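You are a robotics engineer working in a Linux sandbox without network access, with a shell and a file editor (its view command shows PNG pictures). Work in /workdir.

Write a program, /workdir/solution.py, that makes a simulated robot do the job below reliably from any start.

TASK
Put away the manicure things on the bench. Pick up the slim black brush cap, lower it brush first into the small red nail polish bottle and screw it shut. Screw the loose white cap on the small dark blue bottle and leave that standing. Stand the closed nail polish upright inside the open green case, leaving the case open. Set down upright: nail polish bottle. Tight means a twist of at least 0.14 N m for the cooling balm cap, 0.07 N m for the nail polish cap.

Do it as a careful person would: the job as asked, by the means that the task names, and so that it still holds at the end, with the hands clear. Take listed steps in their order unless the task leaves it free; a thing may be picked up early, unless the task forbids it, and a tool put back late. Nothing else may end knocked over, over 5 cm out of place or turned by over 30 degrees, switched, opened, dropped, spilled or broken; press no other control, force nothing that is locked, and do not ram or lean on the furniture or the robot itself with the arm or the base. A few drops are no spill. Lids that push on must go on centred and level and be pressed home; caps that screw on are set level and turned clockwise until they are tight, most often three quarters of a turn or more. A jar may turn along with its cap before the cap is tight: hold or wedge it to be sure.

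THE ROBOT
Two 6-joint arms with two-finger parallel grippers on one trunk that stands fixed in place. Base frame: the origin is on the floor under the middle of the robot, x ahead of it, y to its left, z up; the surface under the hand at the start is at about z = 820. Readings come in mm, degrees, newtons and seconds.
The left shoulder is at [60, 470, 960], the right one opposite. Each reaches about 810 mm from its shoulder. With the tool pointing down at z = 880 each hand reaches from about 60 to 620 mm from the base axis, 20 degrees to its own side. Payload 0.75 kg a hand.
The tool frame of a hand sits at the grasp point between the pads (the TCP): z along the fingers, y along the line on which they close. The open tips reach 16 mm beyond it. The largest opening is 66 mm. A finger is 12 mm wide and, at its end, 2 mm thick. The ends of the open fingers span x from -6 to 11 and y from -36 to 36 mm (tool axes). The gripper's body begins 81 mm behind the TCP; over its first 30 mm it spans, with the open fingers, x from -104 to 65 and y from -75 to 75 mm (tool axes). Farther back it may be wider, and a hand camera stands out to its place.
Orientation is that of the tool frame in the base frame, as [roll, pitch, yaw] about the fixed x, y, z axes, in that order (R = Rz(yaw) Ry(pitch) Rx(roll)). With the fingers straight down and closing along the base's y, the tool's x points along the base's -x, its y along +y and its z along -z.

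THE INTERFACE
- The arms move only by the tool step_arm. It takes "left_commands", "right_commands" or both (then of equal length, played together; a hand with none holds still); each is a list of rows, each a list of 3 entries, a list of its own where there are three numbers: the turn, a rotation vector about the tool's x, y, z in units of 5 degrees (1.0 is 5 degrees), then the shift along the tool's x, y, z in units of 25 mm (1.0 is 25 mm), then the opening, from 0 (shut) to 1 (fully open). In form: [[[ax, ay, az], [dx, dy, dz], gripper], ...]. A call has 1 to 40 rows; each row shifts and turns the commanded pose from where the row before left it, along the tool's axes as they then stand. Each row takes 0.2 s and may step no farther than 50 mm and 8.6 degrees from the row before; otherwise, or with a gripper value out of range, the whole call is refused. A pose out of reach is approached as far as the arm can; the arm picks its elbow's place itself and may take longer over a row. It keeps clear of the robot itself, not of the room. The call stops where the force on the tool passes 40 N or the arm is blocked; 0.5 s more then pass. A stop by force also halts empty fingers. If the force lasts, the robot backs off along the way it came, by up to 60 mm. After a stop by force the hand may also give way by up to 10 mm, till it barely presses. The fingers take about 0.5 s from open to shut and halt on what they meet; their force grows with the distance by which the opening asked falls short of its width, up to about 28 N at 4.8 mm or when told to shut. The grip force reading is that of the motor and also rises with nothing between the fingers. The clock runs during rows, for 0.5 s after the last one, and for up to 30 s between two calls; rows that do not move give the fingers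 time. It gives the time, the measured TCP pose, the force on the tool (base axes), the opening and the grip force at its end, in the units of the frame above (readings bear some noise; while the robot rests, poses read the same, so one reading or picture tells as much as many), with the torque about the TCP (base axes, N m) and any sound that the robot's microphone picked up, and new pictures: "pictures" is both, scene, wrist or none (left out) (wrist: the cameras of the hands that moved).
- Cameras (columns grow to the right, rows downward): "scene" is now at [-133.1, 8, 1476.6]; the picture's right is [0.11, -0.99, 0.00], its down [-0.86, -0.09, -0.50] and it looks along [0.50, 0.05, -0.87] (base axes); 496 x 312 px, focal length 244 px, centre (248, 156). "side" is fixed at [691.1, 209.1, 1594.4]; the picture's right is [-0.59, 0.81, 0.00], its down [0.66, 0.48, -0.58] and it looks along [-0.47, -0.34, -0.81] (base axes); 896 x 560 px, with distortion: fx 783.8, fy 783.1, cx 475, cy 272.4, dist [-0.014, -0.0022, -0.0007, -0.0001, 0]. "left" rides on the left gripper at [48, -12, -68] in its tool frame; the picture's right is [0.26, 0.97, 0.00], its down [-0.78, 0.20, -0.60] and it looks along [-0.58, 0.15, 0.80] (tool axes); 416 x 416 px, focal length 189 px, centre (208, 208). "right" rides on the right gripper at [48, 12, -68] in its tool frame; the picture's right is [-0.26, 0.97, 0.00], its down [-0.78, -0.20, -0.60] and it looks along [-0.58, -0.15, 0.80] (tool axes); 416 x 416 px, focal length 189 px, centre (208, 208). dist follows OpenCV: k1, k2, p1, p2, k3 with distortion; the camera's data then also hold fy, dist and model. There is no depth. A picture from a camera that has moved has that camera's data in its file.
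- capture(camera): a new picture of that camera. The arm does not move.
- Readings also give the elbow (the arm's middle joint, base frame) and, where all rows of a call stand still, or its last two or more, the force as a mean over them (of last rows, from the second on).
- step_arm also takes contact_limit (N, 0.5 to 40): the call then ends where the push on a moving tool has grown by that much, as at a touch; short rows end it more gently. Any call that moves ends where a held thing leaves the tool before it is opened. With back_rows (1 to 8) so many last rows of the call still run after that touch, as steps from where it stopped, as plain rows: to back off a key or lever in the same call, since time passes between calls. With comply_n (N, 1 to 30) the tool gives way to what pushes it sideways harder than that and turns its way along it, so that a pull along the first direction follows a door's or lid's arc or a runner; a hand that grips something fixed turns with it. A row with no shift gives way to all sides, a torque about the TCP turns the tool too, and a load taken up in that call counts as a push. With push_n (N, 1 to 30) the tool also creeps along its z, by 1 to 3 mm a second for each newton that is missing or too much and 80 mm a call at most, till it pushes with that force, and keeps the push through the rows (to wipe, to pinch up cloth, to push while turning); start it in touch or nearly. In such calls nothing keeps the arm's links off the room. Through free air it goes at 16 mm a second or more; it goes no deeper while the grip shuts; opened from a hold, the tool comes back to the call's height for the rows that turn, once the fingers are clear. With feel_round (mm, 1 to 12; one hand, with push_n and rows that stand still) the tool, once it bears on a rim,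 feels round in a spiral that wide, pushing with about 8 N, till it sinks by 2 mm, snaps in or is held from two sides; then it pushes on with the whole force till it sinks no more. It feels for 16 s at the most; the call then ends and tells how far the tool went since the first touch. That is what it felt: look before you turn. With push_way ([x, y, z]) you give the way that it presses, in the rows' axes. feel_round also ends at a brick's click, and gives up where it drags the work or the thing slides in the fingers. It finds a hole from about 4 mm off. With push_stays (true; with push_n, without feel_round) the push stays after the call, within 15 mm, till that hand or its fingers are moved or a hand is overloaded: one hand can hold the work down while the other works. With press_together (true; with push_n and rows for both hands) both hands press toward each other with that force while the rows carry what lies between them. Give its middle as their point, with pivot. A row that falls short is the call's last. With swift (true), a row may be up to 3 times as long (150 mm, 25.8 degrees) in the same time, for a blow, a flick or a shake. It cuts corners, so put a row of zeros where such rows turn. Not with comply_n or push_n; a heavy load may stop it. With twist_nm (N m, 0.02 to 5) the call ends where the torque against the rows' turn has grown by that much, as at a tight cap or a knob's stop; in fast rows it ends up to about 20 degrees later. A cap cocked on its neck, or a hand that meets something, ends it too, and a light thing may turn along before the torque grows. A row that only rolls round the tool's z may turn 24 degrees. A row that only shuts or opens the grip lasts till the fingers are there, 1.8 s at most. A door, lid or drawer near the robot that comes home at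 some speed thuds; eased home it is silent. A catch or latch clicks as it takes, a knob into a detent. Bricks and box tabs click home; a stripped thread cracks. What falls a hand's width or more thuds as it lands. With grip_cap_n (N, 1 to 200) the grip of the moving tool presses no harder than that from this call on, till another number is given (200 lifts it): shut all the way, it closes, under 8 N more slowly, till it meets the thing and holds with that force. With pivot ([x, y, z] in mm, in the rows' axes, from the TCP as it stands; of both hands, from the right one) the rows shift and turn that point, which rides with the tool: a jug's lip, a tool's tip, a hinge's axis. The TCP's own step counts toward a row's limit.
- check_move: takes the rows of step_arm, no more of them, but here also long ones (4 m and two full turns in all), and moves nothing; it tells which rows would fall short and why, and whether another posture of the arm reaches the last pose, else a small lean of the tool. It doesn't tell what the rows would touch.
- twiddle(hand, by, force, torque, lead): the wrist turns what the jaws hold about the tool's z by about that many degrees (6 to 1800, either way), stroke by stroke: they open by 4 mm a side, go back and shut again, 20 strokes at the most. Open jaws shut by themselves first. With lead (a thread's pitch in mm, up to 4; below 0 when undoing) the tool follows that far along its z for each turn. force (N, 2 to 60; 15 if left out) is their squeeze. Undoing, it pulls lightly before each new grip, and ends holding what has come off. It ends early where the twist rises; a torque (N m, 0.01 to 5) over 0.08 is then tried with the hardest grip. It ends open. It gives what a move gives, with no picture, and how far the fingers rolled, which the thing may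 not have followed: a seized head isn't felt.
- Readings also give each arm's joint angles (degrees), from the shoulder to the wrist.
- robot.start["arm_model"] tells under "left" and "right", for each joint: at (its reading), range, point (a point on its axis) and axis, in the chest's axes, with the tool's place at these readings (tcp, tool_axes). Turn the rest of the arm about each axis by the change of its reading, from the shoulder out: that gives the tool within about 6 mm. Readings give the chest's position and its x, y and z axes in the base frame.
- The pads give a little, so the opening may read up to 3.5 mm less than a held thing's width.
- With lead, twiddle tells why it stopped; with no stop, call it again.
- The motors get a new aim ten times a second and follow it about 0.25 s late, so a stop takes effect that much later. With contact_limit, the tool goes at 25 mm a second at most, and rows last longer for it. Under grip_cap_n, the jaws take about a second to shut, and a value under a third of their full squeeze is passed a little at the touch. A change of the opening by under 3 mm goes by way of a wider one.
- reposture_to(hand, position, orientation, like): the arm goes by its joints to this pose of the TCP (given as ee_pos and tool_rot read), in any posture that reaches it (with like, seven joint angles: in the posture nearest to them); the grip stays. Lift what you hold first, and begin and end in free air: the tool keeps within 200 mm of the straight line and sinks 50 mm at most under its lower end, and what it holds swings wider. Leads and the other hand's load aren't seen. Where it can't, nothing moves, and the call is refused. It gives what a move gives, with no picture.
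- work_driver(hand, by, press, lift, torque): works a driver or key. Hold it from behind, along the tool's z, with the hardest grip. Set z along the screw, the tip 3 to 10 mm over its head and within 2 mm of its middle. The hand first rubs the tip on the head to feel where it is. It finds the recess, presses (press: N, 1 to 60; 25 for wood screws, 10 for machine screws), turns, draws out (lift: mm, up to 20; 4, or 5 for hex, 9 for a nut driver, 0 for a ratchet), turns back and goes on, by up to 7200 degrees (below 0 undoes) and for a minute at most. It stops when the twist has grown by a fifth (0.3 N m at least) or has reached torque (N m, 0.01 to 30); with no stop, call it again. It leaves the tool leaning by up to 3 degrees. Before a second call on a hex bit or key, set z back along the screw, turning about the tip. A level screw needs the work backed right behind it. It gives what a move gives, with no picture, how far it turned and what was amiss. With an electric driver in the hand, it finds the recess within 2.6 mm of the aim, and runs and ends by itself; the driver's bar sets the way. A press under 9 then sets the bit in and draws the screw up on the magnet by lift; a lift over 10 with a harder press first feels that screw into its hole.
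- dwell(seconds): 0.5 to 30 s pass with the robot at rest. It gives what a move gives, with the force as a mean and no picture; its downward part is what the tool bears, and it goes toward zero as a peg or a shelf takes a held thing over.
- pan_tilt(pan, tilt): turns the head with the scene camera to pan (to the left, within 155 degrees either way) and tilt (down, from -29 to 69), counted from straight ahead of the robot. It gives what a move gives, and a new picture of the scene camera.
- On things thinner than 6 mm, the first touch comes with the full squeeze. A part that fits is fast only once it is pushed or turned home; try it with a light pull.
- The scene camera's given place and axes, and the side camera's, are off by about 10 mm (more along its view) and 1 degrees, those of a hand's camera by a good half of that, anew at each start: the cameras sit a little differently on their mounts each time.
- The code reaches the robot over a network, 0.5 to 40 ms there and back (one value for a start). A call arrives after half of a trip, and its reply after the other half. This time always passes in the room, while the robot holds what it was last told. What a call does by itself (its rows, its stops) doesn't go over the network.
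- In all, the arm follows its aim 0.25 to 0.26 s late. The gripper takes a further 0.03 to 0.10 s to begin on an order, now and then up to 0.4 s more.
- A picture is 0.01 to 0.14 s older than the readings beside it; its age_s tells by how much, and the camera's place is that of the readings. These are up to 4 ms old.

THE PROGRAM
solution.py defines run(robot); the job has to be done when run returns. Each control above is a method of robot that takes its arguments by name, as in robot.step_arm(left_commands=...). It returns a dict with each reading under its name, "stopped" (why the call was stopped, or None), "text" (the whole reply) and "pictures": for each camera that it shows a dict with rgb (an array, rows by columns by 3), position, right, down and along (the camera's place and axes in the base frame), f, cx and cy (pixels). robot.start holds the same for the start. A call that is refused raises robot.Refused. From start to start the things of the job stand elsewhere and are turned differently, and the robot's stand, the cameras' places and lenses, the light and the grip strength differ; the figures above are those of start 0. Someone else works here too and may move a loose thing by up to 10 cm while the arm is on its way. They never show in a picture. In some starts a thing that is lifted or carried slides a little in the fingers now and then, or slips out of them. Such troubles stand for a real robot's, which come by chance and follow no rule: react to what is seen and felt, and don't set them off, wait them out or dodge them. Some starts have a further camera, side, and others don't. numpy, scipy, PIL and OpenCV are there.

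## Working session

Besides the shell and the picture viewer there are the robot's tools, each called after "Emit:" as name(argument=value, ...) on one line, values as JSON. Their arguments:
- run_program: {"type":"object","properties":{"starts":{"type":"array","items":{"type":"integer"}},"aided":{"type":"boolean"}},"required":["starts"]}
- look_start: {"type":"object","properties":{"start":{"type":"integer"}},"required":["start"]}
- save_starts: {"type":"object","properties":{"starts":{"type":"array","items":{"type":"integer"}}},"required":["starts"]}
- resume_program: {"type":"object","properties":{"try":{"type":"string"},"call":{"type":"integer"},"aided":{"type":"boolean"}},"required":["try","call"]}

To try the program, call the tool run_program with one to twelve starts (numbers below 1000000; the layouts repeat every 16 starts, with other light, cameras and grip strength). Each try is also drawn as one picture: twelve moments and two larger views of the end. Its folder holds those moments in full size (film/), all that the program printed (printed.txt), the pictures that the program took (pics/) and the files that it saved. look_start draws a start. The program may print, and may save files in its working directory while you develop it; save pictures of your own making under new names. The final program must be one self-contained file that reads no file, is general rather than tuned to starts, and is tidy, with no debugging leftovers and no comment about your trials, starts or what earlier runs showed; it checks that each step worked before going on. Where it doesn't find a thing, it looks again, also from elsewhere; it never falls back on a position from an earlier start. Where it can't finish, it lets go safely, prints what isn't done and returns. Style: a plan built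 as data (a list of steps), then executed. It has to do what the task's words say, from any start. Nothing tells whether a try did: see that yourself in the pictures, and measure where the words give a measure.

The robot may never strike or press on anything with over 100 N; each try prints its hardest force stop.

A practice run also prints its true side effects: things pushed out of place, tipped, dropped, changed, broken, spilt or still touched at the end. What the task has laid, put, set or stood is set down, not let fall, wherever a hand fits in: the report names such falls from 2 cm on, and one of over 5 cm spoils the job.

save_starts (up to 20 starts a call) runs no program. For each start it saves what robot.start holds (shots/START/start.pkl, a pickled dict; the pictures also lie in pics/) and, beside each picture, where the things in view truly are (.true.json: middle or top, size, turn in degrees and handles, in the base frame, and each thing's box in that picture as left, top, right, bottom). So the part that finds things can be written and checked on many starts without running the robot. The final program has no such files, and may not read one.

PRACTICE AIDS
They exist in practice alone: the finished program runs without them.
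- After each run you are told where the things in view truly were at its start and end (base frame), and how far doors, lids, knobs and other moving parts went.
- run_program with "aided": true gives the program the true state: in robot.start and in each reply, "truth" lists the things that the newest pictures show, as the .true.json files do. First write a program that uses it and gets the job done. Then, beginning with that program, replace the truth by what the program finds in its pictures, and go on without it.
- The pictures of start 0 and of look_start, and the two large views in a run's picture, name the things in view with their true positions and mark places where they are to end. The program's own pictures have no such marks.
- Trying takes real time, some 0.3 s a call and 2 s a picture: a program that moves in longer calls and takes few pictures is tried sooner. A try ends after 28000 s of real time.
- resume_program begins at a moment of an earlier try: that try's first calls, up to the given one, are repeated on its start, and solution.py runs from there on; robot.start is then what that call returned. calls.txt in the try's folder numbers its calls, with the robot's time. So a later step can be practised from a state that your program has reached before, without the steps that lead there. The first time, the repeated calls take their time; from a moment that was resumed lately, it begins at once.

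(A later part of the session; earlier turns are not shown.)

```bash
cd /workdir; cat src/h_hands.py
```

```text
# ------------------------------------------------------------ the hands' skills

STANDOFF = 60.0  # how far back along the fingers a hand looks before it goes in
LIFT = 28.0
OPENING = 18.0  # how much wider than a thing the fingers open
LEANS = (0, 12, -12, 24, -24, 36, -36, 48, -48)

# An arm, where it takes a thing, and the tool's pose in the thing's frame.
Grasp = collections.namedtuple("Grasp", "arm grip tool")


def grasp_pose(grip, around, lean, depth=7.0):
    """The tool's pose on a thing: turned around its axis, leaning from it, the axis so deep in the fingers."""
    R = yaw(around) @ turn([0, lean, 0]) @ DOWN
    return Pose(UP * grip.height - depth * R[:, 2], R)


def standing(place, cost=0.0):
    """Goals for a thing that is to stand at a place, turned any way."""
    return [(cost, Pose(place, yaw(angle))) for angle in range(0, 360, 15)]


def straightened(pose, place):
    return Pose(place, swing(pose.R[:, 2], UP) @ pose.R)


class Stop:
    """Costs of a hand's stop at a thing: it comes and goes along its fingers, or lifts the thing."""

    def __init__(self, arm, grip, space, lift=LIFT, unwound=False):
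        self.arm, self.space, self.lift, self.unwound = arm, space, lift, unwound
        self.body = Body(grip.width + OPENING)

    def poses(self, pose):
        return [pose.shifted(UP * self.lift), pose.backed(STANDOFF), pose]

    def strain(self, pose):
        if pose.R[2, 2] > -0.5 or self.arm.chain.stretch(pose) < 10:
            return BLOCKED
        roll = self.arm.chain.sense * self.arm.joints_for(pose)[5]
        wish = (roll + ROLL_END) / 150 if self.unwound else 0.1 * abs(roll) / ROLL_END
        return max(map(self.arm.strain, self.poses(pose))) + wish

    def risk(self, pose):
        return max(self.space.risk(self.body, at) for at in self.poses(pose) + [pose.backed(STANDOFF / 2)])

    def best(self, goals, tool):
        """The cost of the best of some (cost, pose) goals for a thing so held, and the tool's pose there."""
        return cheapest([(cost + self.strain(goal @ tool), goal @ tool) for cost, goal in goals], self.risk)


class Hands:
    """Moves that carry things about, each of them checked."""

    def __init__(self, rig, world):
        self.rig, self.world = rig, world

    def travel(self, arm, goal, speed=130.0):
        """Go to a pose by a way that is clear; a load is carried no higher than need be."""
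        world, load = self.world, self.world.load(arm)
        space, body = world.space(arm), world.body(arm)

        def raised(pose, level):
            pose = pose.shifted(UP * max(0, world.z + level - pose(body.points)[:, 2].min()))
            while arm.chain.stretch(pose) < 8 and pose.p[0] > 200:
                pose = pose.shifted(-5 * yaw(arm.heading(pose.p))[:, 0])
            return pose

        def way(level):
            aims, last = [], arm.pose
            for stop in (raised(last, level), raised(goal, level), goal):
                if norm(stop.p - last.p) + norm(turn_of(stop.R.T @ last.R)) > 3:
                    aims += arm.path_to(arm.joints_for(stop), speed, aims[-1] if aims else None)
                    aims, last = aims + aims[-1:], stop
            return aims or [arm.aim]

        def risk(aims):
            risks = [space.risk(body, arm.tool_at(q), comfort=24) for q in aims]
            return max(risks) + 0.1 * sum(risks)

        liked = 120 if not load and norm((goal.p - arm.pose.p)[:2]) > 50 else 0
        ways = [(abs(level - liked) / 200, way(level)) for level in (0, 30, 55, 85, 120, 160, 200)]
        self.rig.play({arm: cheapest(ways, risk, np.inf)[1]}, 1)

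    def park(self, arm):
        """Take a hand out of the other's way; a load stays upright."""
        place = np.array([290, 380 * arm.side, self.world.z + 200])
        if norm(arm.pose.p - place) > 25:
            kept = Pose(place, yaw(arm.heading(place) - arm.heading(arm.pose.p)) @ arm.pose.R)
            self.travel(arm, kept if self.world.load(arm) else arm.facing(place, 10), 160)

    def plan_pick(self, thing, goals, lift=LIFT, grips=None, leans=LEANS, lean_cost=0.6, unwound=False):
        """The best grasp from which a thing can reach one of its goals, and its cost."""
        space, options = self.world.space(without=[thing]), []
        itself = Space(-np.inf, [[0, 0]], [thing.pose(thing.shape.points)])
        free = [arm for arm in self.rig.arms if not self.world.load(arm)]
        depths = (7.0,) if thing.upright else (7.0, 12.0)
        for arm, grip, lean, depth in itertools.product(free, grips or thing.grips, leans, depths):
            here = Stop(arm, grip, space, unwound=unwound and not goals)
            tools = [grasp_pose(grip, around, lean, depth) for around in range(0, 360, 90 if grip.square else 15)]
            strains = [here.strain(thing.pose @ tool) for tool in tools]
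            if min(strains) >= BLOCKED or itself.risk(here.body, thing.pose @ tools[0]) >= BLOCKED:
                continue
            cost = lean_cost * abs(lean) / 48 + (depth - 7) / 5
            cost += Stop(arm, grip, space, lift, unwound).best(goals, tools[0])[0] if goals else 0
            options += [(cost + strain, (here, Grasp(arm, grip, tool))) for strain, tool in zip(strains, tools)]
        cost, option = cheapest(options, lambda option: option[0].risk(thing.pose @ option[1].tool))
        return cost, option and option[1]

    def close_on(self, thing, grasp):
        """From the standoff, go in to a thing and grip it."""
        arm, goal = grasp.arm, thing.pose @ grasp.tool
        self.rig.settle(arm, goal.backed(STANDOFF), 3, 8, tries=3)
        self.rig.settle(arm, goal.backed(9), 1.5, 3, speed=70, tries=4)
        self.rig.settle(arm, goal)
        self.rig.set_grip(arm, 0)
        if not -4.5 < arm.width - grasp.grip.width < 3.5:
            self.rig.set_grip(arm, grasp.grip.width + OPENING)
            self.rig.move({arm: goal.backed(STANDOFF)}, 60)
            thing.lost = not thing.arm
            raise Trouble(f"the fingers missed the {thing.name}")

    def take(self, thing, grasp):
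        """Grip a resting thing."""
        if not grasp:
            raise Trouble(f"no hand can get at the {thing.name}")
        arm = grasp.arm
        self.park(self.rig.other(arm))
        arm.grip = grasp.grip.width + OPENING
        self.travel(arm, (thing.pose @ grasp.tool).backed(STANDOFF))
        self.world.confirm(thing, [self.world.look(arm)])
        self.close_on(thing, grasp)
        aside = arm.pose.inverse()(thing.pose(UP * grasp.grip.height))[1]
        thing.hand_to(arm, thing.pose.shifted(-aside * arm.pose.R[:, 1]))
        thing.held_at = grasp.grip

    def lift(self, thing, height=LIFT):
        arm = thing.arm
        self.rig.move({arm: arm.pose.shifted(UP * height)}, 50)
        if not arm.holds(thing.held_at):
            raise Trouble(f"the {thing.name} did not stay in the fingers")

    def carry(self, thing, goals, lift=LIFT, unwound=False):
        """Bring a held thing over the best of its goals; gives that place."""
        arm = thing.arm
        self.park(self.rig.other(arm))
        stop = Stop(arm, thing.held_at, self.world.space(without=[thing]), lift, unwound)
        pose = stop.best(goals, thing.in_hand.inverse())[1]
        if not pose:
            raise Trouble(f"the hand can't bring the {thing.name} to its place")
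        self.travel(arm, pose.shifted(UP * lift), 100)
        return pose(thing.in_hand.p)

    def hold_at(self, thing, place, within, height, askew=3.0, tries=9):
        """Hold a thing with its foot at a place, and upright if it leans by more than askew."""
        arm = thing.arm
        pose = straightened(thing.pose, place) @ thing.in_hand.inverse()
        if angle_between(thing.pose.R[:, 2], UP) < askew or not arm.reaches(pose):
            pose = arm.pose.shifted(place - thing.pose.p)
        self.rig.settle(arm, pose, within, height, thing.in_hand.p, 40, tries)

    def lower(self, thing, place):
        """Lower a thing until its foot rests at a place."""
        self.hold_at(thing, place + UP * 7, 1.5, 3, askew=5, tries=5)
        for _ in range(3):
            if thing.pose.p[2] > place[2] + 0.7:
                self.rig.shift(thing.arm, place - UP - thing.pose.p, speed=20)
        return thing.pose.p[2] < place[2] + 2.5

    def release(self, thing, z):
        """Let go of a thing that stands on the level z, draw back and see that it stays."""
        arm = thing.arm
        thing.hand_to(None, straightened(thing.pose, np.r_[thing.pose.p[:2], z]))
        self.rig.set_grip(arm, thing.held_at.width + OPENING)
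        self.rig.move({arm: arm.pose.backed(STANDOFF)}, 60)
        self.world.confirm(thing, [self.world.look(arm)])

    def bring(self, thing, goals, lift=LIFT, into=None):
        """Pick a thing up, unless it is held, and stand it at one of its goals, which may lie in another thing."""
        if not thing.arm:
            self.take(thing, self.plan_pick(thing, goals, lift)[1])
            self.lift(thing)
        place = self.carry(thing, goals, lift)
        views = [self.world.look(thing.arm)]
        self.world.confirm_held(thing, views)
        if into:
            place = into.pose.inverse()(place)
            self.world.confirm(into, views)
            place = into.pose(place)
        self.lower(thing, place)
        self.release(thing, place[2])

    def watch(self, arm, point, subjects=()):
        """Bring a free hand to where its camera sees a point from the side, clear of a hand that turns over it."""
        world, body, options = self.world, Body(FULL_OPEN), []
        turning = sweep(CIRCLE, (75, 110), (112, 140), (112, 240)) + [*point[:2], world.z]
        space, between = world.space(arm, more=[turning]), world.space(without=subjects).solids
        for lean, swerve, away, height in itertools.product((45, 28), (0, 22, -22, 44, -44), (140, 175, 210),
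                                                            (70, 105, 140)):
            place = point[:2] - away * yaw(arm.heading(point) + swerve)[:2, 0]
            pose = Pose([*place, world.z + height], arm.facing(point, lean, swerve=swerve).R)
            options.append((away / 100 + height / 100 + arm.strain(pose), pose))

        def further(pose):
            line = subdivide([pose(arm.eye().p), point], 8)
            return space.risk(body, pose, comfort=24) + 3 * (between.query(line)[0].min() < 22)

        pose = cheapest(options, further)[1]
        if pose:
            arm.grip = FULL_OPEN
            self.travel(arm, pose, 160)
        return bool(pose)
```

```bash
cd /workdir; cat src/i_job.py; cat dev/trace.py dev/mk.sh dev/sub.py dev/lib.py
```

```text
# ------------------------------------------------------------------- the job

WORK_AREA = np.array(list(itertools.product(range(315, 480, 10), range(-330, 331, 10))), float)
NEAR_HOME = 30.0  # how far from its first place the blue bottle may be left
CASE_FLOOR = np.array([0.0, -3.0, 3.0])


class Job:
    """The steps of the job. Each does nothing if its aim is already reached."""

    def __init__(self, robot):
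        self.rig = Rig(robot)
        self.world = World(self.rig)
        self.hands = Hands(self.rig, self.world)

    def spots(self, thing, wish, count=3):
        """The best free spots of the bench for a thing, as (cost, place); wish gives each place's own cost."""
        room = self.world.space(without=[thing]).room(WORK_AREA) - thing.shape.radius
        places = np.c_[WORK_AREA, np.full(len(room), self.world.z)]
        costs = wish(places) + (np.maximum(0, 55 - room) / 25) ** 2 + BLOCKED * (room < 18)
        spots = []
        for i in np.argsort(costs):
            if len(spots) < count and all(norm(places[i] - place) > 25 for _, place in spots):
                spots.append((costs[i], places[i]))
        return spots

    def goals(self, thing, wish):
        return [goal for cost, place in self.spots(thing, wish) for goal in standing(place, cost)]

    @staticmethod
    def upright_reach(arm, places, height):
        """The cost of reaching down to some places from this height over them."""
        spare = arm.chain.upper + arm.chain.fore - np.linalg.norm(
            places + UP * (height + arm.chain.hand) - arm.chain.shoulder, axis=-1)
        return (np.maximum(0, 30 - spare) / 20) ** 2 + BLOCKED * (spare < 12)

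    def turning_cost(self, arm, bottle, place):
        """The cost of a hand's turning a bottle's cap all round at a place."""
        space, body = self.world.space(without=[bottle, bottle.cap]), Body(bottle.cap.grip.width + OPENING)
        over = place + UP * (bottle.cap_grip.height + 7)
        return (self.upright_reach(arm, place, bottle.cap_grip.height + 7 + STANDOFF)
                + max(space.risk(body, arm.facing(over, roll=roll)) for roll in range(0, 360, 30)))

    def make_room(self, bottle):
        """Have a bottle stand where a hand can get its cap and turn it all round."""
        world, cap = self.world, bottle.cap
        if bottle.stage == TIGHT or bottle.held_by_cap:
            return
        extra = {arm: 0.0 for arm in self.rig.arms}
        if bottle.stage == OPEN:
            extra = {arm: BLOCKED * (cap.arm is not arm) if cap.arm else
                     min(3.0, self.upright_reach(arm, cap.pose.p, cap.grip.height + 7 + STANDOFF))
                     + norm(cap.pose.p - arm.chain.shoulder) / 100 for arm in extra}
        extra = {arm: cost - min(extra.values()) for arm, cost in extra.items()}
        here = bottle.pose.p
        staying = min(cost + self.turning_cost(arm, bottle, here) for arm, cost in extra.items())
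        if bottle.arm or not bottle.upright:
            staying = np.inf
        if staying < 1.2:
            return
        spots = []
        for arm, cost in extra.items():
            def wish(places):
                far = np.linalg.norm(places - bottle.home, axis=1)
                return (far / 200 + 0.7 * (bottle is world.balm and far > NEAR_HOME)
                        + self.upright_reach(arm, places, bottle.cap_grip.height + 7 + STANDOFF))
            spots += [(cost + own, self.turning_cost(arm, bottle, place), place)
                      for own, place in self.spots(bottle, wish, 8) if cost + own < BLOCKED]
        spots = sorted(spots, key=lambda spot: spot[0] + spot[1])[:3]
        if not spots:
            raise Trouble(f"there is no room for the {bottle.name}")
        if staying > spots[0][1] + 0.6:
            least = spots[0][0] + spots[0][1]
            self.hands.bring(bottle, [goal for a, b, place in spots for goal in standing(place, a + b - least)])

    def put_cap_on(self, bottle):
        """Pick up a bottle's cap and lower it onto the neck, watched by both hands' cameras."""
        world, hands, cap = self.world, self.hands, bottle.cap
        if bottle.stage > OPEN:
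            return
        mouth = bottle.bare.height
        lift = mouth - bottle.seat + SLIDE + 8
        seats = standing(bottle.pose(UP * bottle.seat))
        if not cap.arm:
            hands.take(cap, hands.plan_pick(cap, seats, lift, lean_cost=6, unwound=True)[1])
            hands.lift(cap)
        hands.carry(cap, seats, lift, unwound=True)
        arm, other = cap.arm, self.rig.other(cap.arm)
        world.confirm(bottle, [world.look(arm)])
        eyes = [arm] + [other] * hands.watch(other, bottle.pose(UP * mouth), [bottle, cap])
        for _ in range(4):
            views = [world.look(eye) for eye in eyes]
            world.confirm_held(cap, views)
            world.confirm(bottle, views)
            off = bottle.pose(UP * (mouth + 4)) - cap.pose.p
            if norm(off[:2]) < 0.7 and abs(off[2]) < 3:
                break
            hands.hold_at(cap, bottle.pose(UP * (mouth + 4)), 0.45, 1.5)
        for height in np.arange(mouth - 4, bottle.seat + 7, -9):
            hands.hold_at(cap, bottle.pose(UP * height), 0.8, 3, askew=90, tries=4)
        hands.lower(cap, bottle.pose(UP * bottle.seat))
        world.confirm_held(cap, [world.look(eye) for eye in eyes])
        if cap.pose.p[2] > bottle.pose.p[2] + bottle.seat + 7:
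            hands.lift(cap, lift)
            raise Trouble(f"the {cap.name} did not go onto the neck")
        cap.hand_to(None)
        bottle.reach_stage(CAPPED)
        bottle.hand_to(arm)
        bottle.held_at = bottle.cap_grip

    def take_cap(self, bottle):
        """Grip the cap of a standing bottle straight from above, with the wrist unwound."""
        self.hands.take(bottle, self.hands.plan_pick(bottle, [], grips=[bottle.cap_grip], leans=[0], unwound=True)[1])

    @staticmethod
    def coaxial(bottle):
        """Whether a bottle sits in the fingers so that a roll of the wrist turns its cap cleanly."""
        pad = bottle.in_hand(UP * bottle.cap_grip.height) - [0, 0, 7]
        return norm(pad[:2]) < 2 and abs(pad[2]) < 5 and angle_between(bottle.in_hand.R[:, 2], -UP) < 4

    def screw(self, bottle):
        """Press the cap on and turn it clockwise; the thread has taken if the bottle then lifts with it."""
        world, rig, hands = self.world, self.rig, self.hands
        if bottle.stage > CAPPED:
            return
        if bottle.arm and not (self.coaxial(bottle) and bottle.arm.roll < -60):
            hands.release(bottle, world.z)
        if not bottle.arm:
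            self.take_cap(bottle)
        arm, other = bottle.arm, rig.other(bottle.arm)
        eyes = [arm] + [other] * hands.watch(other, bottle.pose(UP * bottle.bare.height), [bottle])
        rig.twist(arm, ROLL_END - arm.roll, push_n=8, push_way=list(-arm.chain.forward(arm.aim).R[2]))
        foot = np.r_[bottle.pose.p[:2], world.z]
        bottle.hand_to(arm, straightened(bottle.pose, foot))
        hands.lift(bottle, 18)
        views = [world.look(eye) for eye in eyes]
        turns = [Pose(R=yaw(angle)) for angle in range(0, bottle.shape.period, 30)]
        stayed = best_fit(bottle.bare, views, [straightened(bottle.pose, foot) @ t for t in turns], ON_BENCH)
        came = best_fit(bottle.bare, views, [bottle.pose @ t for t in turns], [3, 3, 3, 2, 2, 15])
        if stayed[1] > came[1]:
            bottle.cap.hand_to(arm, bottle.pose @ Pose(UP * bottle.seat))
            bottle.hand_to(None, stayed[0])
            bottle.reach_stage(OPEN)
            hands.lift(bottle.cap, bottle.bare.height - bottle.seat)
            raise Trouble(f"the thread of the {bottle.cap.name} did not take")
        bottle.hand_to(arm, came[0])
        bottle.reach_stage(SCREWED)

    def plan_meeting(self, bottle):
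        """Where the hand on the cap holds the bottle tilted for the other hand, and that hand's grasp."""
        arm, holder = bottle.arm, self.rig.other(bottle.arm)
        space, options = self.world.space(without=[bottle]), []
        bodies = {arm: Body(bottle.cap.grip.width + OPENING), holder: Body(bottle.grip.width + OPENING)}
        for x, y, height, angle in itertools.product((320, 360), (0, -50, 50), (75, 110, 145, 180),
                                                     range(0, 360, 90 if bottle.grip.square else 45)):
            R = turn([-45 * arm.side, 0, 0]) @ yaw(angle)
            pose = Pose([x, y, self.world.z + height] - bottle.grip.height * R[:, 2], R)
            tool = grasp_pose(bottle.grip, -90 * arm.side - angle, 90)
            stops = pose @ bottle.in_hand.inverse(), pose @ tool
            roll = arm.chain.sense * arm.joints_for(stops[0])[5]
            cost = height / 150 + (roll + 180) / 150 + arm.strain(stops[0]) + holder.strain(stops[1])
            options.append((cost, (*stops, Grasp(holder, bottle.grip, tool))))

        def risk(option):
            turning = [space.risk(bodies[arm], option[0] @ Pose(R=yaw(roll)), 24) for roll in range(0, 360, 45)]
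            return max(turning + [space.risk(bodies[holder], option[1].backed(b), 24) for b in (0, STANDOFF)])

        option = cheapest(options, risk)[1]
        if not option:
            raise Trouble("there is no room for the hands to meet")
        return option[0], option[2]

    def tighten(self, bottle):
        """Hold the bottle in one hand and turn the cap with the other until the torque says it is tight."""
        world, rig, hands = self.world, self.rig, self.hands
        if bottle.stage == TIGHT:
            return
        if not bottle.arm:
            self.take_cap(bottle)
            hands.lift(bottle)
        meeting, grasp = self.plan_meeting(bottle)
        arm, holder = bottle.arm, grasp.arm
        hands.park(holder)
        hands.travel(arm, meeting, 100)
        holder.grip = bottle.grip.width + OPENING
        hands.travel(holder, (bottle.pose @ grasp.tool).backed(STANDOFF))
        world.confirm_held(bottle, [world.look(arm), world.look(holder)])
        hands.close_on(bottle, grasp)
        for _ in range(6):
            try:
                if not (arm.holds(bottle.cap_grip) and self.coaxial(bottle) and arm.roll < 0):
                    self.regrip(bottle, arm, holder)
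                if bottle.stage == TIGHT or self.turn_tight(bottle, arm):
                    bottle.reach_stage(TIGHT)
                    break
            except Trouble:
                if not holder.holds(bottle.grip):
                    break
        if arm.holds(bottle.cap_grip) or not holder.holds(bottle.grip):
            rig.set_grip(holder, bottle.grip.width + OPENING)
            rig.move({holder: holder.pose.backed(STANDOFF)}, 70)
        if bottle.stage < TIGHT:
            raise Trouble(f"the {bottle.cap.name} did not get tight")

    def regrip(self, bottle, arm, holder):
        """While the holder has the bottle, take its cap anew with the wrist unwound."""
        bottle.hand_to(holder)
        bottle.held_at = bottle.grip
        self.rig.set_grip(arm, bottle.cap_grip.width + OPENING)
        self.rig.move({arm: arm.pose.backed(25)}, 50)
        tools = [bottle.pose @ grasp_pose(bottle.cap_grip, around, 0) for around in range(0, 360, 10)]
        goal = min(filter(arm.reaches, tools), key=lambda tool: arm.chain.sense * arm.joints_for(tool)[5])
        tool = bottle.pose.inverse() @ goal
        self.rig.move({arm: goal.backed(25)})
        self.world.confirm_held(bottle, [self.world.look(arm), self.world.look(holder)])
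        self.rig.settle(arm, bottle.pose @ tool)
        self.rig.set_grip(arm, 0)
        if abs(arm.width - bottle.cap_grip.width) > 4.5:
            raise Trouble(f"the fingers missed the {bottle.cap.name}")
        bottle.hand_to(arm)
        bottle.held_at = bottle.cap_grip

    def turn_tight(self, bottle, arm):
        """Turn the cap until the twist stops the hand twice, or the fingers slip on it against enough torque.

        The joint's friction comes and goes in the torque's readings, so the least of many counts.
        """
        body, stops, torques = bottle.pose, 0, []
        try:
            while stops < 2 and arm.roll < ROLL_END - 6:
                measuring = 0 < len(torques) < 11
                degrees = min(4 if measuring else 100, ROLL_END - arm.roll)
                stopped = self.rig.twist(arm, degrees, 3.5, twist_nm=max(bottle.torque, 0.1))
                stops = stops + 1 if stopped else 0
                torques = [] if stopped else torques * measuring + [arm.torque]
                if len(torques) == 11 and min(torques) > bottle.torque + 0.02 or arm.torque > bottle.torque + 0.33:
                    return True
            return stops == 2
        finally:
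            bottle.hand_to(arm, body)

    def set_aside(self, bottle):
        """Stand a closed bottle on the bench, where the hand that reaches the case can get it."""
        case = self.world.case
        if not bottle.arm and bottle.upright:
            return
        shoulder = min((arm.chain.shoulder for arm in self.rig.arms), key=lambda place: norm(case.pose.p - place))
        self.hands.bring(bottle, self.goals(bottle, lambda places: (
            (np.maximum(0, np.linalg.norm(places - shoulder, axis=1) - 560) / 90) ** 2
            + (self.upright_reach(bottle.arm, places, 120) if bottle.arm else 0)
            + np.linalg.norm(places - case.pose.p, axis=1) / 300)))

    def put_back(self, bottle):
        """Stand a bottle where it stood at first."""
        home, arm = bottle.home, bottle.arm
        if bottle.held_by_cap:
            self.hands.bring(bottle, self.goals(bottle, lambda places: (
                self.upright_reach(arm, places, 130) + np.linalg.norm(places - home, axis=1) / 25)))
        if bottle.arm or not bottle.upright or norm((bottle.pose.p - home)[:2]) > NEAR_HOME:
            shifts = [(0, 0, 0)] + [yaw(angle)[:, 0] * 15 for angle in (120, 180, 240)]
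            self.hands.bring(bottle, [goal for shift in shifts for goal in standing(home + shift, norm(shift) / 40)])

    def stowed(self, bottle):
        place = self.world.case.pose.inverse()(bottle.pose.p)
        return not bottle.arm and bottle.upright and abs(place[0]) < 36 and abs(place[1]) < 20

    def stow(self, bottle):
        """Stand a bottle in the open case."""
        case = self.world.case
        if not self.stowed(bottle):
            self.hands.bring(bottle, standing(case.pose(CASE_FLOOR)), lift=36 + SLIDE + 8, into=case)
        if not self.stowed(bottle):
            raise Trouble(f"the {bottle.name} does not stand in the case")

    def recover(self):
        """After trouble: see what the hands still hold, and find what is lost."""
        world = self.world
        for arm in self.rig.arms:
            thing = world.load(arm)
            if thing and not arm.holds(thing.held_at):
                thing.hand_to(None)
                thing.lost = thing.dropped = True
        free = [arm for arm in self.rig.arms if not world.load(arm)]
        for arms in (free, self.rig.arms):
            lost = [thing for thing in world.things if thing.lost]
            if lost and arms:
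                for arm in sorted(self.rig.arms, key=lambda arm: arm.pose.p[2]):
                    self.hands.park(arm)
                views = world.survey(arms)
                for thing in lost:
                    world.search(thing, views, SEEN)
        for thing in world.things:
            if thing.lost:
                raise Trouble(f"the {thing.name} is nowhere to be seen")


PLAN = [
    ("make room for the nail polish", Job.make_room, "polish"),
    ("lower the brush cap into the nail polish", Job.put_cap_on, "polish"),
    ("screw the brush cap on", Job.screw, "polish"),
    ("tighten the brush cap", Job.tighten, "polish"),
    ("set the nail polish down", Job.set_aside, "polish"),
    ("make room for the blue bottle", Job.make_room, "balm"),
    ("put the white cap on the blue bottle", Job.put_cap_on, "balm"),
    ("screw the white cap on", Job.screw, "balm"),
    ("tighten the white cap", Job.tighten, "balm"),
    ("leave the blue bottle standing in its place", Job.put_back, "balm"),
    ("stand the nail polish in the case", Job.stow, "polish"),
]
# ---- dev harness: tracing, pictures, resume states
import pickle,time,sys,traceback
np.set_printoptions(precision=1,suppress=True,linewidth=200)
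class Proxy:
    def __init__(s,r,n=0): s.r=r; s.n=n; s.start=r.start; s.Refused=r.Refused; s.last=r.start; s.truth={}; s.see(r.start)
    def see(s,rep):
        for t in rep.get('truth',[]):
            if 'centre' in t: s.truth[t['name']]=t
    def __getattr__(s,k):
        f=getattr(s.r,k)
        def g(**kw):
            s.n+=1; rep=f(**kw); s.see(rep)
            if 'clock' in rep: s.last=rep
            for l in rep['text'].split('\n'):
                if 'sound' in l.lower() or 'heard' in l.lower(): log('SOUND',l[:120])
            if rep.get('stopped'): log('STOP',rep['stopped'][:150])
            return rep
        return g
LOG=open('log.txt','w'); PICS=[]; G={}; VIEWS=[]
def log(*a,loud=False):
    P=G.get('P'); t='[%d %.0fs]'%(P.n,P.last.get('clock',0)) if P else ''
    print(t,*a,file=LOG,flush=True)
    if loud: print(t,*a)
TN={'nail polish':'nail polish bottle','blue bottle':'cooling balm bottle','brush cap':'nail polish cap','white cap':'cooling balm cap','green case':'travel soap case'}
def desc(th):
    z=G['job'].world.z; p=th.pose; t=G['P'].truth.get(TN[th.name]); h=getattr(th,'bare',th.shape).height/2 if th.grip else 18
    s='%s %s tilt%.1f'%(th.name,p.p-[0,0,z],angle_between(p.R[:,2],UP))
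    if th.arm: s+=' inhand%s a%.1f w%.1f'%(th.in_hand(UP*th.held_at.height)-[0,0,7] if th.held_at else '',angle_between(th.in_hand.R[:,2],-UP),th.arm.width)
    if t: s+=' | err%s tilt%s yaw%s'%(p(UP*h)-t['centre']-G.get('off',0),t['tilt'],t['yaw'])
    return s
def crop(v,P,half,out=200,marks=()):
    c=v.project(P); k=out/(2*half); M=np.array([[k,0,out/2-k*c[0]],[0,k,out/2-k*c[1]]])
    im=cv2.warpAffine(np.uint8(np.clip(v.rgb*215,0,255)),M,(out,out),flags=cv2.INTER_CUBIC)
    for pts,col in marks:
        for u in np.atleast_2d(pts):
            if len(u): cv2.circle(im,tuple(np.round((M@[*u,1])*4).astype(int)),3,col,-1,cv2.LINE_AA,2)
    return im
def shot(th,views,tag):
    for v in views:
        S=Sighting(th.shape,th.pose,v,2); m=abs(S.misfit(th.pose))<1; d=max((th.middle-v.camera.p)@v.camera.R[:,2],30)
        im=crop(v,th.middle,max(th.shape.height*.8,32)*189/d,200,[(S.edges[m],(0,255,0)),(S.edges[~m],(255,0,0))])[::-1,::-1].copy()
        cv2.putText(im,'%d %s %s'%(G['P'].n,v.arm.hand[0],tag),(2,12),0,.42,(255,0,255),1); PICS.append(im)
def wrapm(cls,name,after):
    f=getattr(cls,name)
    def g(self,*a,**k):
        t=time.process_time(); ok=False; r=None
        try: r=f(self,*a,**k); ok=True; return r
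        finally: after(self,a,k,r,ok,time.process_time()-t)
    setattr(cls,name,g)
_bf=best_fit
def best_fit(*a,**k):
    r=_bf(*a,**k); G['score']=r[1]; G.setdefault('scores',[]).append(round(r[1],2)); return r
CASES=[]
def _pre(name):
    f=getattr(World,name)
    def g(self,th,views):
        t=G['P'].truth.get(TN[th.name])
        CASES.append(dict(n=G['P'].n,name=th.name,stage=getattr(th,'stage',0),p=th.pose.p,R=th.pose.R,tool=th.arm and (th.arm.pose.p,th.arm.pose.R),truth=t,off=G.get('off',0),z=self.z,
            views=[(np.uint8(np.clip(v.rgb*160,0,255)),v.camera.p,v.camera.R,np.packbits(v.hidden),v.f,v.centre) for v in self.views_of(th,views)]))
        return f(self,th,views)
    setattr(World,name,g)
_pre('confirm'); _pre('confirm_held')
def _c(self,a,k,r,ok,t): log(' fit %.2f'%G['score'],desc(a[0]),'' if ok else 'FAIL'); shot(a[0],a[1],'%.2f'%G['score'])
wrapm(World,'confirm',_c); wrapm(World,'confirm_held',_c)
wrapm(World,'search',lambda s,a,k,r,ok,t:log(' search',r,len(a[1]),desc(a[0]) if a[0].pose else a[0].name))
def _g(g): return g and '%s lean%.0f q6 %.0f h%.0f'%(g.arm.hand,angle_between(g.tool.R[:,2],-UP),G['q'](g),g.grip.height)
def _p(s,a,k,r,ok,t): G['q']=lambda g:g.arm.joints_for(a[0].pose@g.tool)[5]; log(' plan',a[0].name,r and '%.2f'%r[0],r and _g(r[1]),'%.1fs'%t)
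wrapm(Hands,'plan_pick',_p)
def _a(a): return '%s %s q6 %.0f F%s w%.1f'%(a.hand[0],a.pose.p-[0,0,G['job'].world.z],a.q[5],a.force.round(0),a.width)
wrapm(Hands,'travel',lambda s,a,k,r,ok,t:log('  travel',_a(a[0]),'off',a[0].pose.p-a[1].p,'%.1fs'%t))
wrapm(Rig,'settle',lambda s,a,k,r,ok,t:log('  settle',_a(a[0]),'off',a[0].pose(a[4] if len(a)>4 else (0,0,0))-a[1](a[4] if len(a)>4 else (0,0,0))))
wrapm(Rig,'set_grip',lambda s,a,k,r,ok,t:log('  grip',_a(a[0])))
wrapm(Rig,'twist',lambda s,a,k,r,ok,t:log('  twist %.0f'%a[1],_a(a[0]),r,'T %.2f'%a[0].torque,G['P'].truth.get('nail polish cap',{}).get('yaw'),G['P'].truth.get('cooling balm cap',{}).get('yaw')))
wrapm(Hands,'lower',lambda s,a,k,r,ok,t:log('  lower',r,_a(a[0].arm) if a[0].arm else ''))
def save(job):
    P=job.rig.robot; job.rig.robot=None
    import io
    class Pk(pickle.Pickler):
        def persistent_id(self,o):
            if type(o) is Tone: return [k for k,v in globals().items() if v is o][0]
            if isinstance(o,type) and globals().get(o.__name__) is o and o.__module__==Pose.__module__: return o.__name__
    Pk(open('state_%d.pkl'%P.n,'wb')).dump((job,G.get('off',0))); job.rig.robot=P
def load(path):
    class Up(pickle.Unpickler):
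        def persistent_load(self,k): return globals()[k]
    return Up(open(path,'rb')).load()
def finish():
    if PICS:
        for i in range(0,len(PICS),40):
            ims=PICS[i:i+40]; ims=ims+[ims[0]*0]*(-len(ims)%8); cv2.imwrite('sheet%d.png'%(i//40),np.vstack([np.hstack(ims[j:j+8]) for j in range(0,len(ims),8)])[...,::-1])
    pickle.dump(CASES,open('cases.pkl','wb'))
def begin(robot,state=None):
    P=G['P']=Proxy(robot,int(state.split('_')[-1][:-4]) if state else 0)
    if state:
        job,G['off']=load(state); job.rig.robot=P; G['job']=job
        for a in job.rig.arms: a.read(robot.start)
    else:
        job=G['job']=Job(P); job.world.calibrate()
        e=[th.pose.p[:2]-P.truth[TN[th.name]]['centre'][:2] for th in job.world.placed if TN[th.name] in P.truth]
        if e: G['off']=np.r_[np.median(e,0),job.world.z-820]
        log('z %.1f'%job.world.z,G.get('off'))
    return job
def run(robot):
    try:
        job=begin(robot,STATE)
        for attempt in range(ATTEMPTS):
            try:
                job.recover()
                for words,step,name in PLAN:
                    n=G['P'].n; save(job); log('==',words); step(job,getattr(job.world,name))
                for a in job.rig.arms: job.hands.park(a)
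                log('DONE',loud=True); break
            except Trouble as t: log('TROUBLE',t,loud=True)
    except Exception: log(traceback.format_exc()[-700:],loud=True)
    finally: finish()
#!/bin/bash
# build a traced development version: mk.sh [attempts] [state] [extra file]
cd /workdir; (cat src/*.py; cat dev/trace.py; echo "ATTEMPTS=${1:-4}"; if [ -n "$2" ]; then echo "STATE='/workdir/runs/$2.pkl'"; else echo "STATE=None"; fi; [ -n "$3" ] && cat $3) > solution.py; python3 -m py_compile solution.py
def sub(p,*pairs):
    p='/workdir/'+p; s=open(p).read()
    for a,b in pairs:
        if isinstance(a,tuple):
            i=s.index(a[0]); j=s.index(a[1],i) if a[1] else len(s); s=s[:i]+b+s[j:]
        else:
            assert a in s,(p,a); s=s.replace(a,b)
    open(p,'w').write(s)
import glob,pickle,sys,time,json
sys.path.insert(0,'/workdir/dev')
for _f in sorted(glob.glob('/workdir/src/*.py')): exec(compile(open(_f).read(),_f,'exec'))
np.set_printoptions(precision=2,suppress=True,linewidth=170)
def load003(s):
    L=pickle.load(open(f'/workdir/runs/003_start{s}/log.pkl','rb')); arms={h:Arm(h,L[0]['r']) for h in HANDS}; Vs=[]
    for l in L[1:]:
        for h in HANDS:
            if h in l['r']['pictures']:
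                arms[h].read(l['r']); v=View(arms[h],l['r']['pictures'][h]); v.tag=l['tag']; Vs.append(v)
    return arms,Vs
from truth import truth
def calibrated(s):
    arms,Vs=load003(s); E,z=pickle.load(open(f'/workdir/dev/cal{s}.pkl','rb'))
    for h in HANDS: arms[h].errors=E[h]
    for v in Vs: v.update()
    return arms,Vs,z
def crop(v,P,half=24,out=240,marks=()):
    c=v.project(P); k=out/(2*half); M=np.array([[k,0,out/2-k*c[0]],[0,k,out/2-k*c[1]]])
    im=cv2.warpAffine(np.uint8(np.clip(v.rgb*215,0,255)),M,(out,out),flags=cv2.INTER_CUBIC)
    for pts,col in marks:
        for u in np.atleast_2d(pts): cv2.circle(im,tuple(np.round((M@[*u,1])*4).astype(int)),4,col,-1,cv2.LINE_AA,2)
    return im
def sheet(ims,n,name='/workdir/v/a.png'):
    ims=ims+[ims[0]*0]*(-len(ims)%n); cv2.imwrite(name,np.vstack([np.hstack(ims[i:i+n]) for i in range(0,len(ims),n)])[...,::-1])
```

```bash
cd /workdir; ls runs | tail -8; ls runs/016_start1; sed -n '/make room for the blue/,$p' runs/016_start1/log.txt | cut -c1-200 | head -90
```

```text
012_start0
013_start0
014_start0
015_start0
016_start1
016_start2
016_start3
016_start4
calls.txt
cases.pkl
film
film.png
log.txt
pics
printed.txt
sheet0.png
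sheet1.png
solution.py
state_170.pkl
state_180.pkl
state_207.pkl
state_228.pkl
state_234.pkl
state_24.pkl
state_281.pkl
state_282.pkl
state_62.pkl
state_68.pkl
[180 306s] == make room for the blue bottle
[180 306s]  plan blue bottle 0.16 left lean12 q6 5 h21 0.6s
[181 311s]   travel r [ 290.9 -380.6  200.8] q6 -7 F[10.  5.  2.] w33.0 off [ 0.9 -0.6  0.8] 0.0s
[182 316s]   travel l [453.8  54.2  84.6] q6 5 F[ 4. -4.  6.] w49.2 off [ 3.7  1.8 -2. ] 0.1s
[183 316s]  fit 0.83 blue bottle [460.3  42.6   0. ] tilt0.0 | err[0.4 0.1 0.1] tilt0 yaw151.0 
[184 316s]   settle l [449.9  52.   81.7] q6 6 F[ 6. -5.  6.] w49.2 off [-0.6 -0.5 -4.8]
[187 319s]   settle l [457.6  45.1  35.3] q6 5 F[-17.  18.  -1.] w49.2 off [-0.3  0.1 -1.3]
[195 325s]   settle l [459.   44.1  26.9] q6 5 F[-13.  15.  -3.] w49.2 off [-0.3  0.4 -0.9]
[196 327s]   grip l [458.9  43.7  27.2] q6 5 F[-10.  10.  -1.] w30.9
[198 330s]   travel l [426.2  70.8  58.4] q6 6 F[ 16. -17.  -2.] w30.9 off [ 2.4 -0.4  3.2] 0.0s
[199 330s]  fit 0.87 blue bottle [428.6  68.7  30.9] tilt3.1 inhand[-0.7 -0.  -0.2] a8.5 w30.9 | err[0.1 0.2 0. ] tilt1 yaw151.0 
[202 333s]   settle l [421.9  72.7  35.7] q6 6 F[-10.  11.   1.] w30.9 off [-0.6  0.4  1.3]
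[204 335s]   lower True l [422.4  71.6  27.6] q6 6 F[ 5. -6.  4.] w30.9
[205 337s]   grip l [422.3  71.8  27.2] q6 7 F[-1.  0.  2.] w49.0
[207 339s]  fit 0.80 blue bottle [424.4  69.8   0. ] tilt0.0 | err[0.5 0.3 0.1] tilt0 yaw151.0 
[207 339s] == put the white cap on the blue bottle
[207 339s]  plan white cap 0.73 left lean0 q6 -122 h11 0.3s
[208 345s]   travel l [387.4  -0.9  86.9] q6 -121 F[-4.  7.  2.] w40.6 off [ 2.8 -0.4  8.9] 0.1s
[209 345s]  fit 0.88 white cap [384.6  -0.1   0. ] tilt0.0 | err[-0.3  0.4 -0.3] tilt0 yaw-90.0 
[210 346s]   settle l [386.5  -0.6  80.6] q6 -121 F[  8. -12.   5.] w40.6 off [ 1.9 -0.6  2.6]
[211 348s]   settle l [384.2   0.   26.4] q6 -121 F[ 4. -5.  6.] w40.6 off [-0.4  0.1 -0.6]
[212 348s]   settle l [384.4  -0.5  18.6] q6 -121 F[ 3. -3.  6.] w40.6 off [-0.2 -0.4  0.6]
[213 350s]   grip l [383.9  -0.5  17.9] q6 -121 F[-4.  5.  4.] w22.3
[216 364s]   travel l [424.4  69.  112.1] q6 171 F[ 19. -20.   2.] w22.3 off [ 0.3 -1.4  3.9] 0.6s
[217 364s]  fit 0.54 blue bottle [424.3  70.    0. ] tilt0.0 | err[0.4 0.5 0.1] tilt0 yaw151.0 
[218 371s]   travel r [258.2  32.3  63.9] q6 96 F[-0.  2.  5.] w66.0 off [ 5.1 -1.3 -6.1] 0.1s
[220 371s]  fit 0.95 white cap [424.8  68.2  95.2] tilt2.1 inhand[ 0.5 -0.1  0.3] a1.5 w22.3 | err[ 0.6 -0.  -1.1] tilt1 yaw-150.0 
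[220 371s]  fit 0.70 blue bottle [424.4  69.9   0. ] tilt0.0 | err[0.4 0.4 0.1] tilt0 yaw151.0 
[222 373s]   settle l [423.9  70.7  89.3] q6 170 F[ 16. -19.   2.] w22.3 off [ 0.2  0.  -1.3]
[224 373s]  fit 0.81 white cap [424.6  69.9  71.2] tilt2.4 inhand[0.6 0.1 0.1] a1.9 w22.3 | err[ 0.3 -0.5 -0.1] tilt1 yaw-150.0 
[224 373s]  fit 0.73 blue bottle [424.3  69.9   0. ] tilt0.0 | err[0.3 0.4 0.1] tilt0 yaw151.0 
[225 375s]   settle l [423.5  71.3  81.8] q6 170 F[ 16. -19.   2.] w22.3 off [-0.   0.5 -0.6]
[225 375s]   settle l [423.5  71.3  81.8] q6 170 F[ 16. -19.   2.] w22.3 off [-0.   0.5  0.4]
[226 376s]   lower True l [424.4  70.9  74.7] q6 170 F[ 12. -13.   6.] w22.3
[228 376s]  fit 0.88 white cap [425.3  69.8  56.8] tilt3.2 inhand[ 0.7 -0.  -0.1] a1.8 w22.3 | err[-0.   0.5 -0.5] tilt1 yaw-150.0 
[228 376s] == screw the white cap on
[229 378s]   travel r [253.2  31.3  62.1] q6 97 F[ 1.  8. -5.] w66.0 off [ 0.1 -2.2 -7.9] 0.0s
[231 388s]   twist 336 l [426.8  65.7  68.7] q6 -166 F[  9. -11.  19.] w22.1 False T 0.04 19.0 -131.0
[234 389s] == tighten the white cap
[235 396s]   travel r [ 289.6 -379.3  200.2] q6 -5 F[ 8.  4. -1.] w66.0 off [-0.4  0.7  0.2] 0.1s
[237 407s]   travel l [361.2 -13.1 129.1] q6 138 F[ 14. -13.  -4.] w22.1 off [  2.6   0.8 -14.7] 0.2s
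[238 411s]   travel r [363.  -99.3 136.3] q6 89 F[-9. -8.  1.] w48.9 off [ 0.1 -2.5 -4.5] 0.1s
[240 411s]  fit 0.79 blue bottle [362.  -61.4  80.6] tilt44.2 inhand[ 0.7  0.1 -5.2] a3.6 w22.1 | err[0.6 0.9 0.1] tilt44 yaw26.0 
[241 413s]   settle r [362.1 -94.9 139.3] q6 89 F[-1. -1. -5.] w48.9 off [-0.3 -0.1 -3.1]
[242 415s]   settle r [362.9 -57.5 108.8] q6 87 F[-9. -9.  2.] w48.9 off [1.1 0.7 2.1]
[245 417s]   settle r [362.  -51.5 100.2] q6 86 F[ 6.  6. -2.] w48.9 off [ 0.3  0.3 -0.3]
[246 418s]   grip r [361.2 -51.6 100. ] q6 86 F[ 8.  7. -0.] w30.8
[247 430s]   twist 100 l [352.8 -15.8 132.7] q6 38 F[  7. -11.  -1.] w19.0 False T 0.09 19.0 177.0
[248 431s]   twist 4 l [352.7 -15.8 132.7] q6 34 F[ 1. -5. -2.] w18.1 False T 0.13 19.0 176.0
[249 432s]   twist 4 l [352.6 -15.9 132.2] q6 31 F[-5.  0. -6.] w17.6 False T 0.33 19.0 176.0
[250 433s]   twist 4 l [352.3 -15.7 132.2] q6 26 F[-2. -3. -5.] w17.0 False T 0.24 19.0 176.0
[251 434s]   twist 4 l [352.3 -15.4 132.1] q6 22 F[-3. -3. -5.] w16.1 False T 0.25 19.0 176.0
[252 436s]   twist 4 l [351.9 -15.3 131.8] q6 18 F[ 0. -5. -4.] w15.4 False T 0.22 19.0 175.0
[253 437s]   twist 4 l [351.9 -15.2 131.8] q6 15 F[-3. -3. -4.] w14.5 False T 0.25 19.0 175.0
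[254 438s]   twist 4 l [352.1 -15.1 131.6] q6 10 F[ 5. -9. -1.] w13.1 False T 0.10 19.0 175.0
[255 439s]   twist 4 l [352.  -14.9 131.4] q6 6 F[-3. -2. -5.] w11.8 False T 0.17 19.0 175.0
[256 440s] STOP stopped in row 3 (left hand): the held thing left the tool; the commanded pose is now the measured one
[256 440s]   twist 4 l [351.3 -14.5 131.5] q6 3 F[-7.  6. -3.] w0.0 None T 0.08 19.0 174.0
[257 442s]   grip l [352.3 -15.5 132.4] q6 2 F[ 3. -3.  2.] w40.6
[261 448s]  fit 0.33 blue bottle [361.6 -61.5  81.1] tilt44.3 inhand[ 3.  -7.   3.6] a90.1 w31.2 | err[-7.8  4.9 -1.4] tilt40 yaw19.0 FAIL
[262 450s]   grip l [359.1   7.9 152.7] q6 165 F[-10.  10.  -3.] w40.6
[266 453s]  fit 0.26 blue bottle [361.6 -61.5  81. ] tilt44.3 inhand[ 3.  -7.   3.6] a90.1 w31.2 | err[-7.8  4.8 -1.5] tilt40 yaw19.0 FAIL
[267 454s]   grip l [359.9   8.2 153.7] q6 165 F[-10.  11.   0.] w40.6
[271 457s]  fit 0.31 blue bottle [361.6 -61.5  80.9] tilt44.3 inhand[ 3.  -7.   3.6] a90.1 w31.2 | err[-7.8  4.8 -1.6] tilt40 yaw19.0 FAIL
[272 458s]   grip l [361.2   7.7 155.6] q6 166 F[-8. 10.  0.] w40.6
[276 461s]  fit 0.30 blue bottle [361.6 -61.4  80.6] tilt44.3 inhand[ 3.  -7.   3.6] a90.1 w31.2 | err[-7.8  4.9 -0.9] tilt40 yaw19.0 FAIL
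[277 463s]   grip l [360.4   7.6 154.7] q6 165 F[-10.  12.  -1.] w40.6
[281 465s]  fit 0.29 blue bottle [361.6 -61.4  80.6] tilt44.3 inhand[ 3.  -7.   3.6] a90.1 w31.2 | err[-7.8  4.9 -0.9] tilt40 yaw19.0 FAIL
[281 465s] TROUBLE the white cap did not get tight
[281 465s] == make room for the nail polish
[281 465s] == lower the brush cap into the nail polish
[281 465s] == screw the brush cap on
[281 465s] == tighten the brush cap
[281 465s] == set the nail polish down
[281 465s] == make room for the blue bottle
[282 472s]   travel l [288.1 375.4 198.6] q6 4 F[10. -5.  4.] w40.6 off [-1.9 -4.6 -1.4] 0.1s
[282 472s] TROUBLE the hand can't bring the blue bottle to its place
[282 472s] == make room for the nail polish
[282 472s] == lower the brush cap into the nail polish
[282 472s] == screw the brush cap on
[282 472s] == tighten the brush cap
[282 472s] == set the nail polish down
[282 472s] == make room for the blue bottle
[282 472s] TROUBLE the hand can't bring the blue bottle to its place
[282 472s] == make room for the nail polish
[282 472s] == lower the brush cap into the nail polish
[282 472s] == screw the brush cap on
[282 472s] == tighten the brush cap
[282 472s] == set the nail polish down
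[282 472s] == make room for the blue bottle
```

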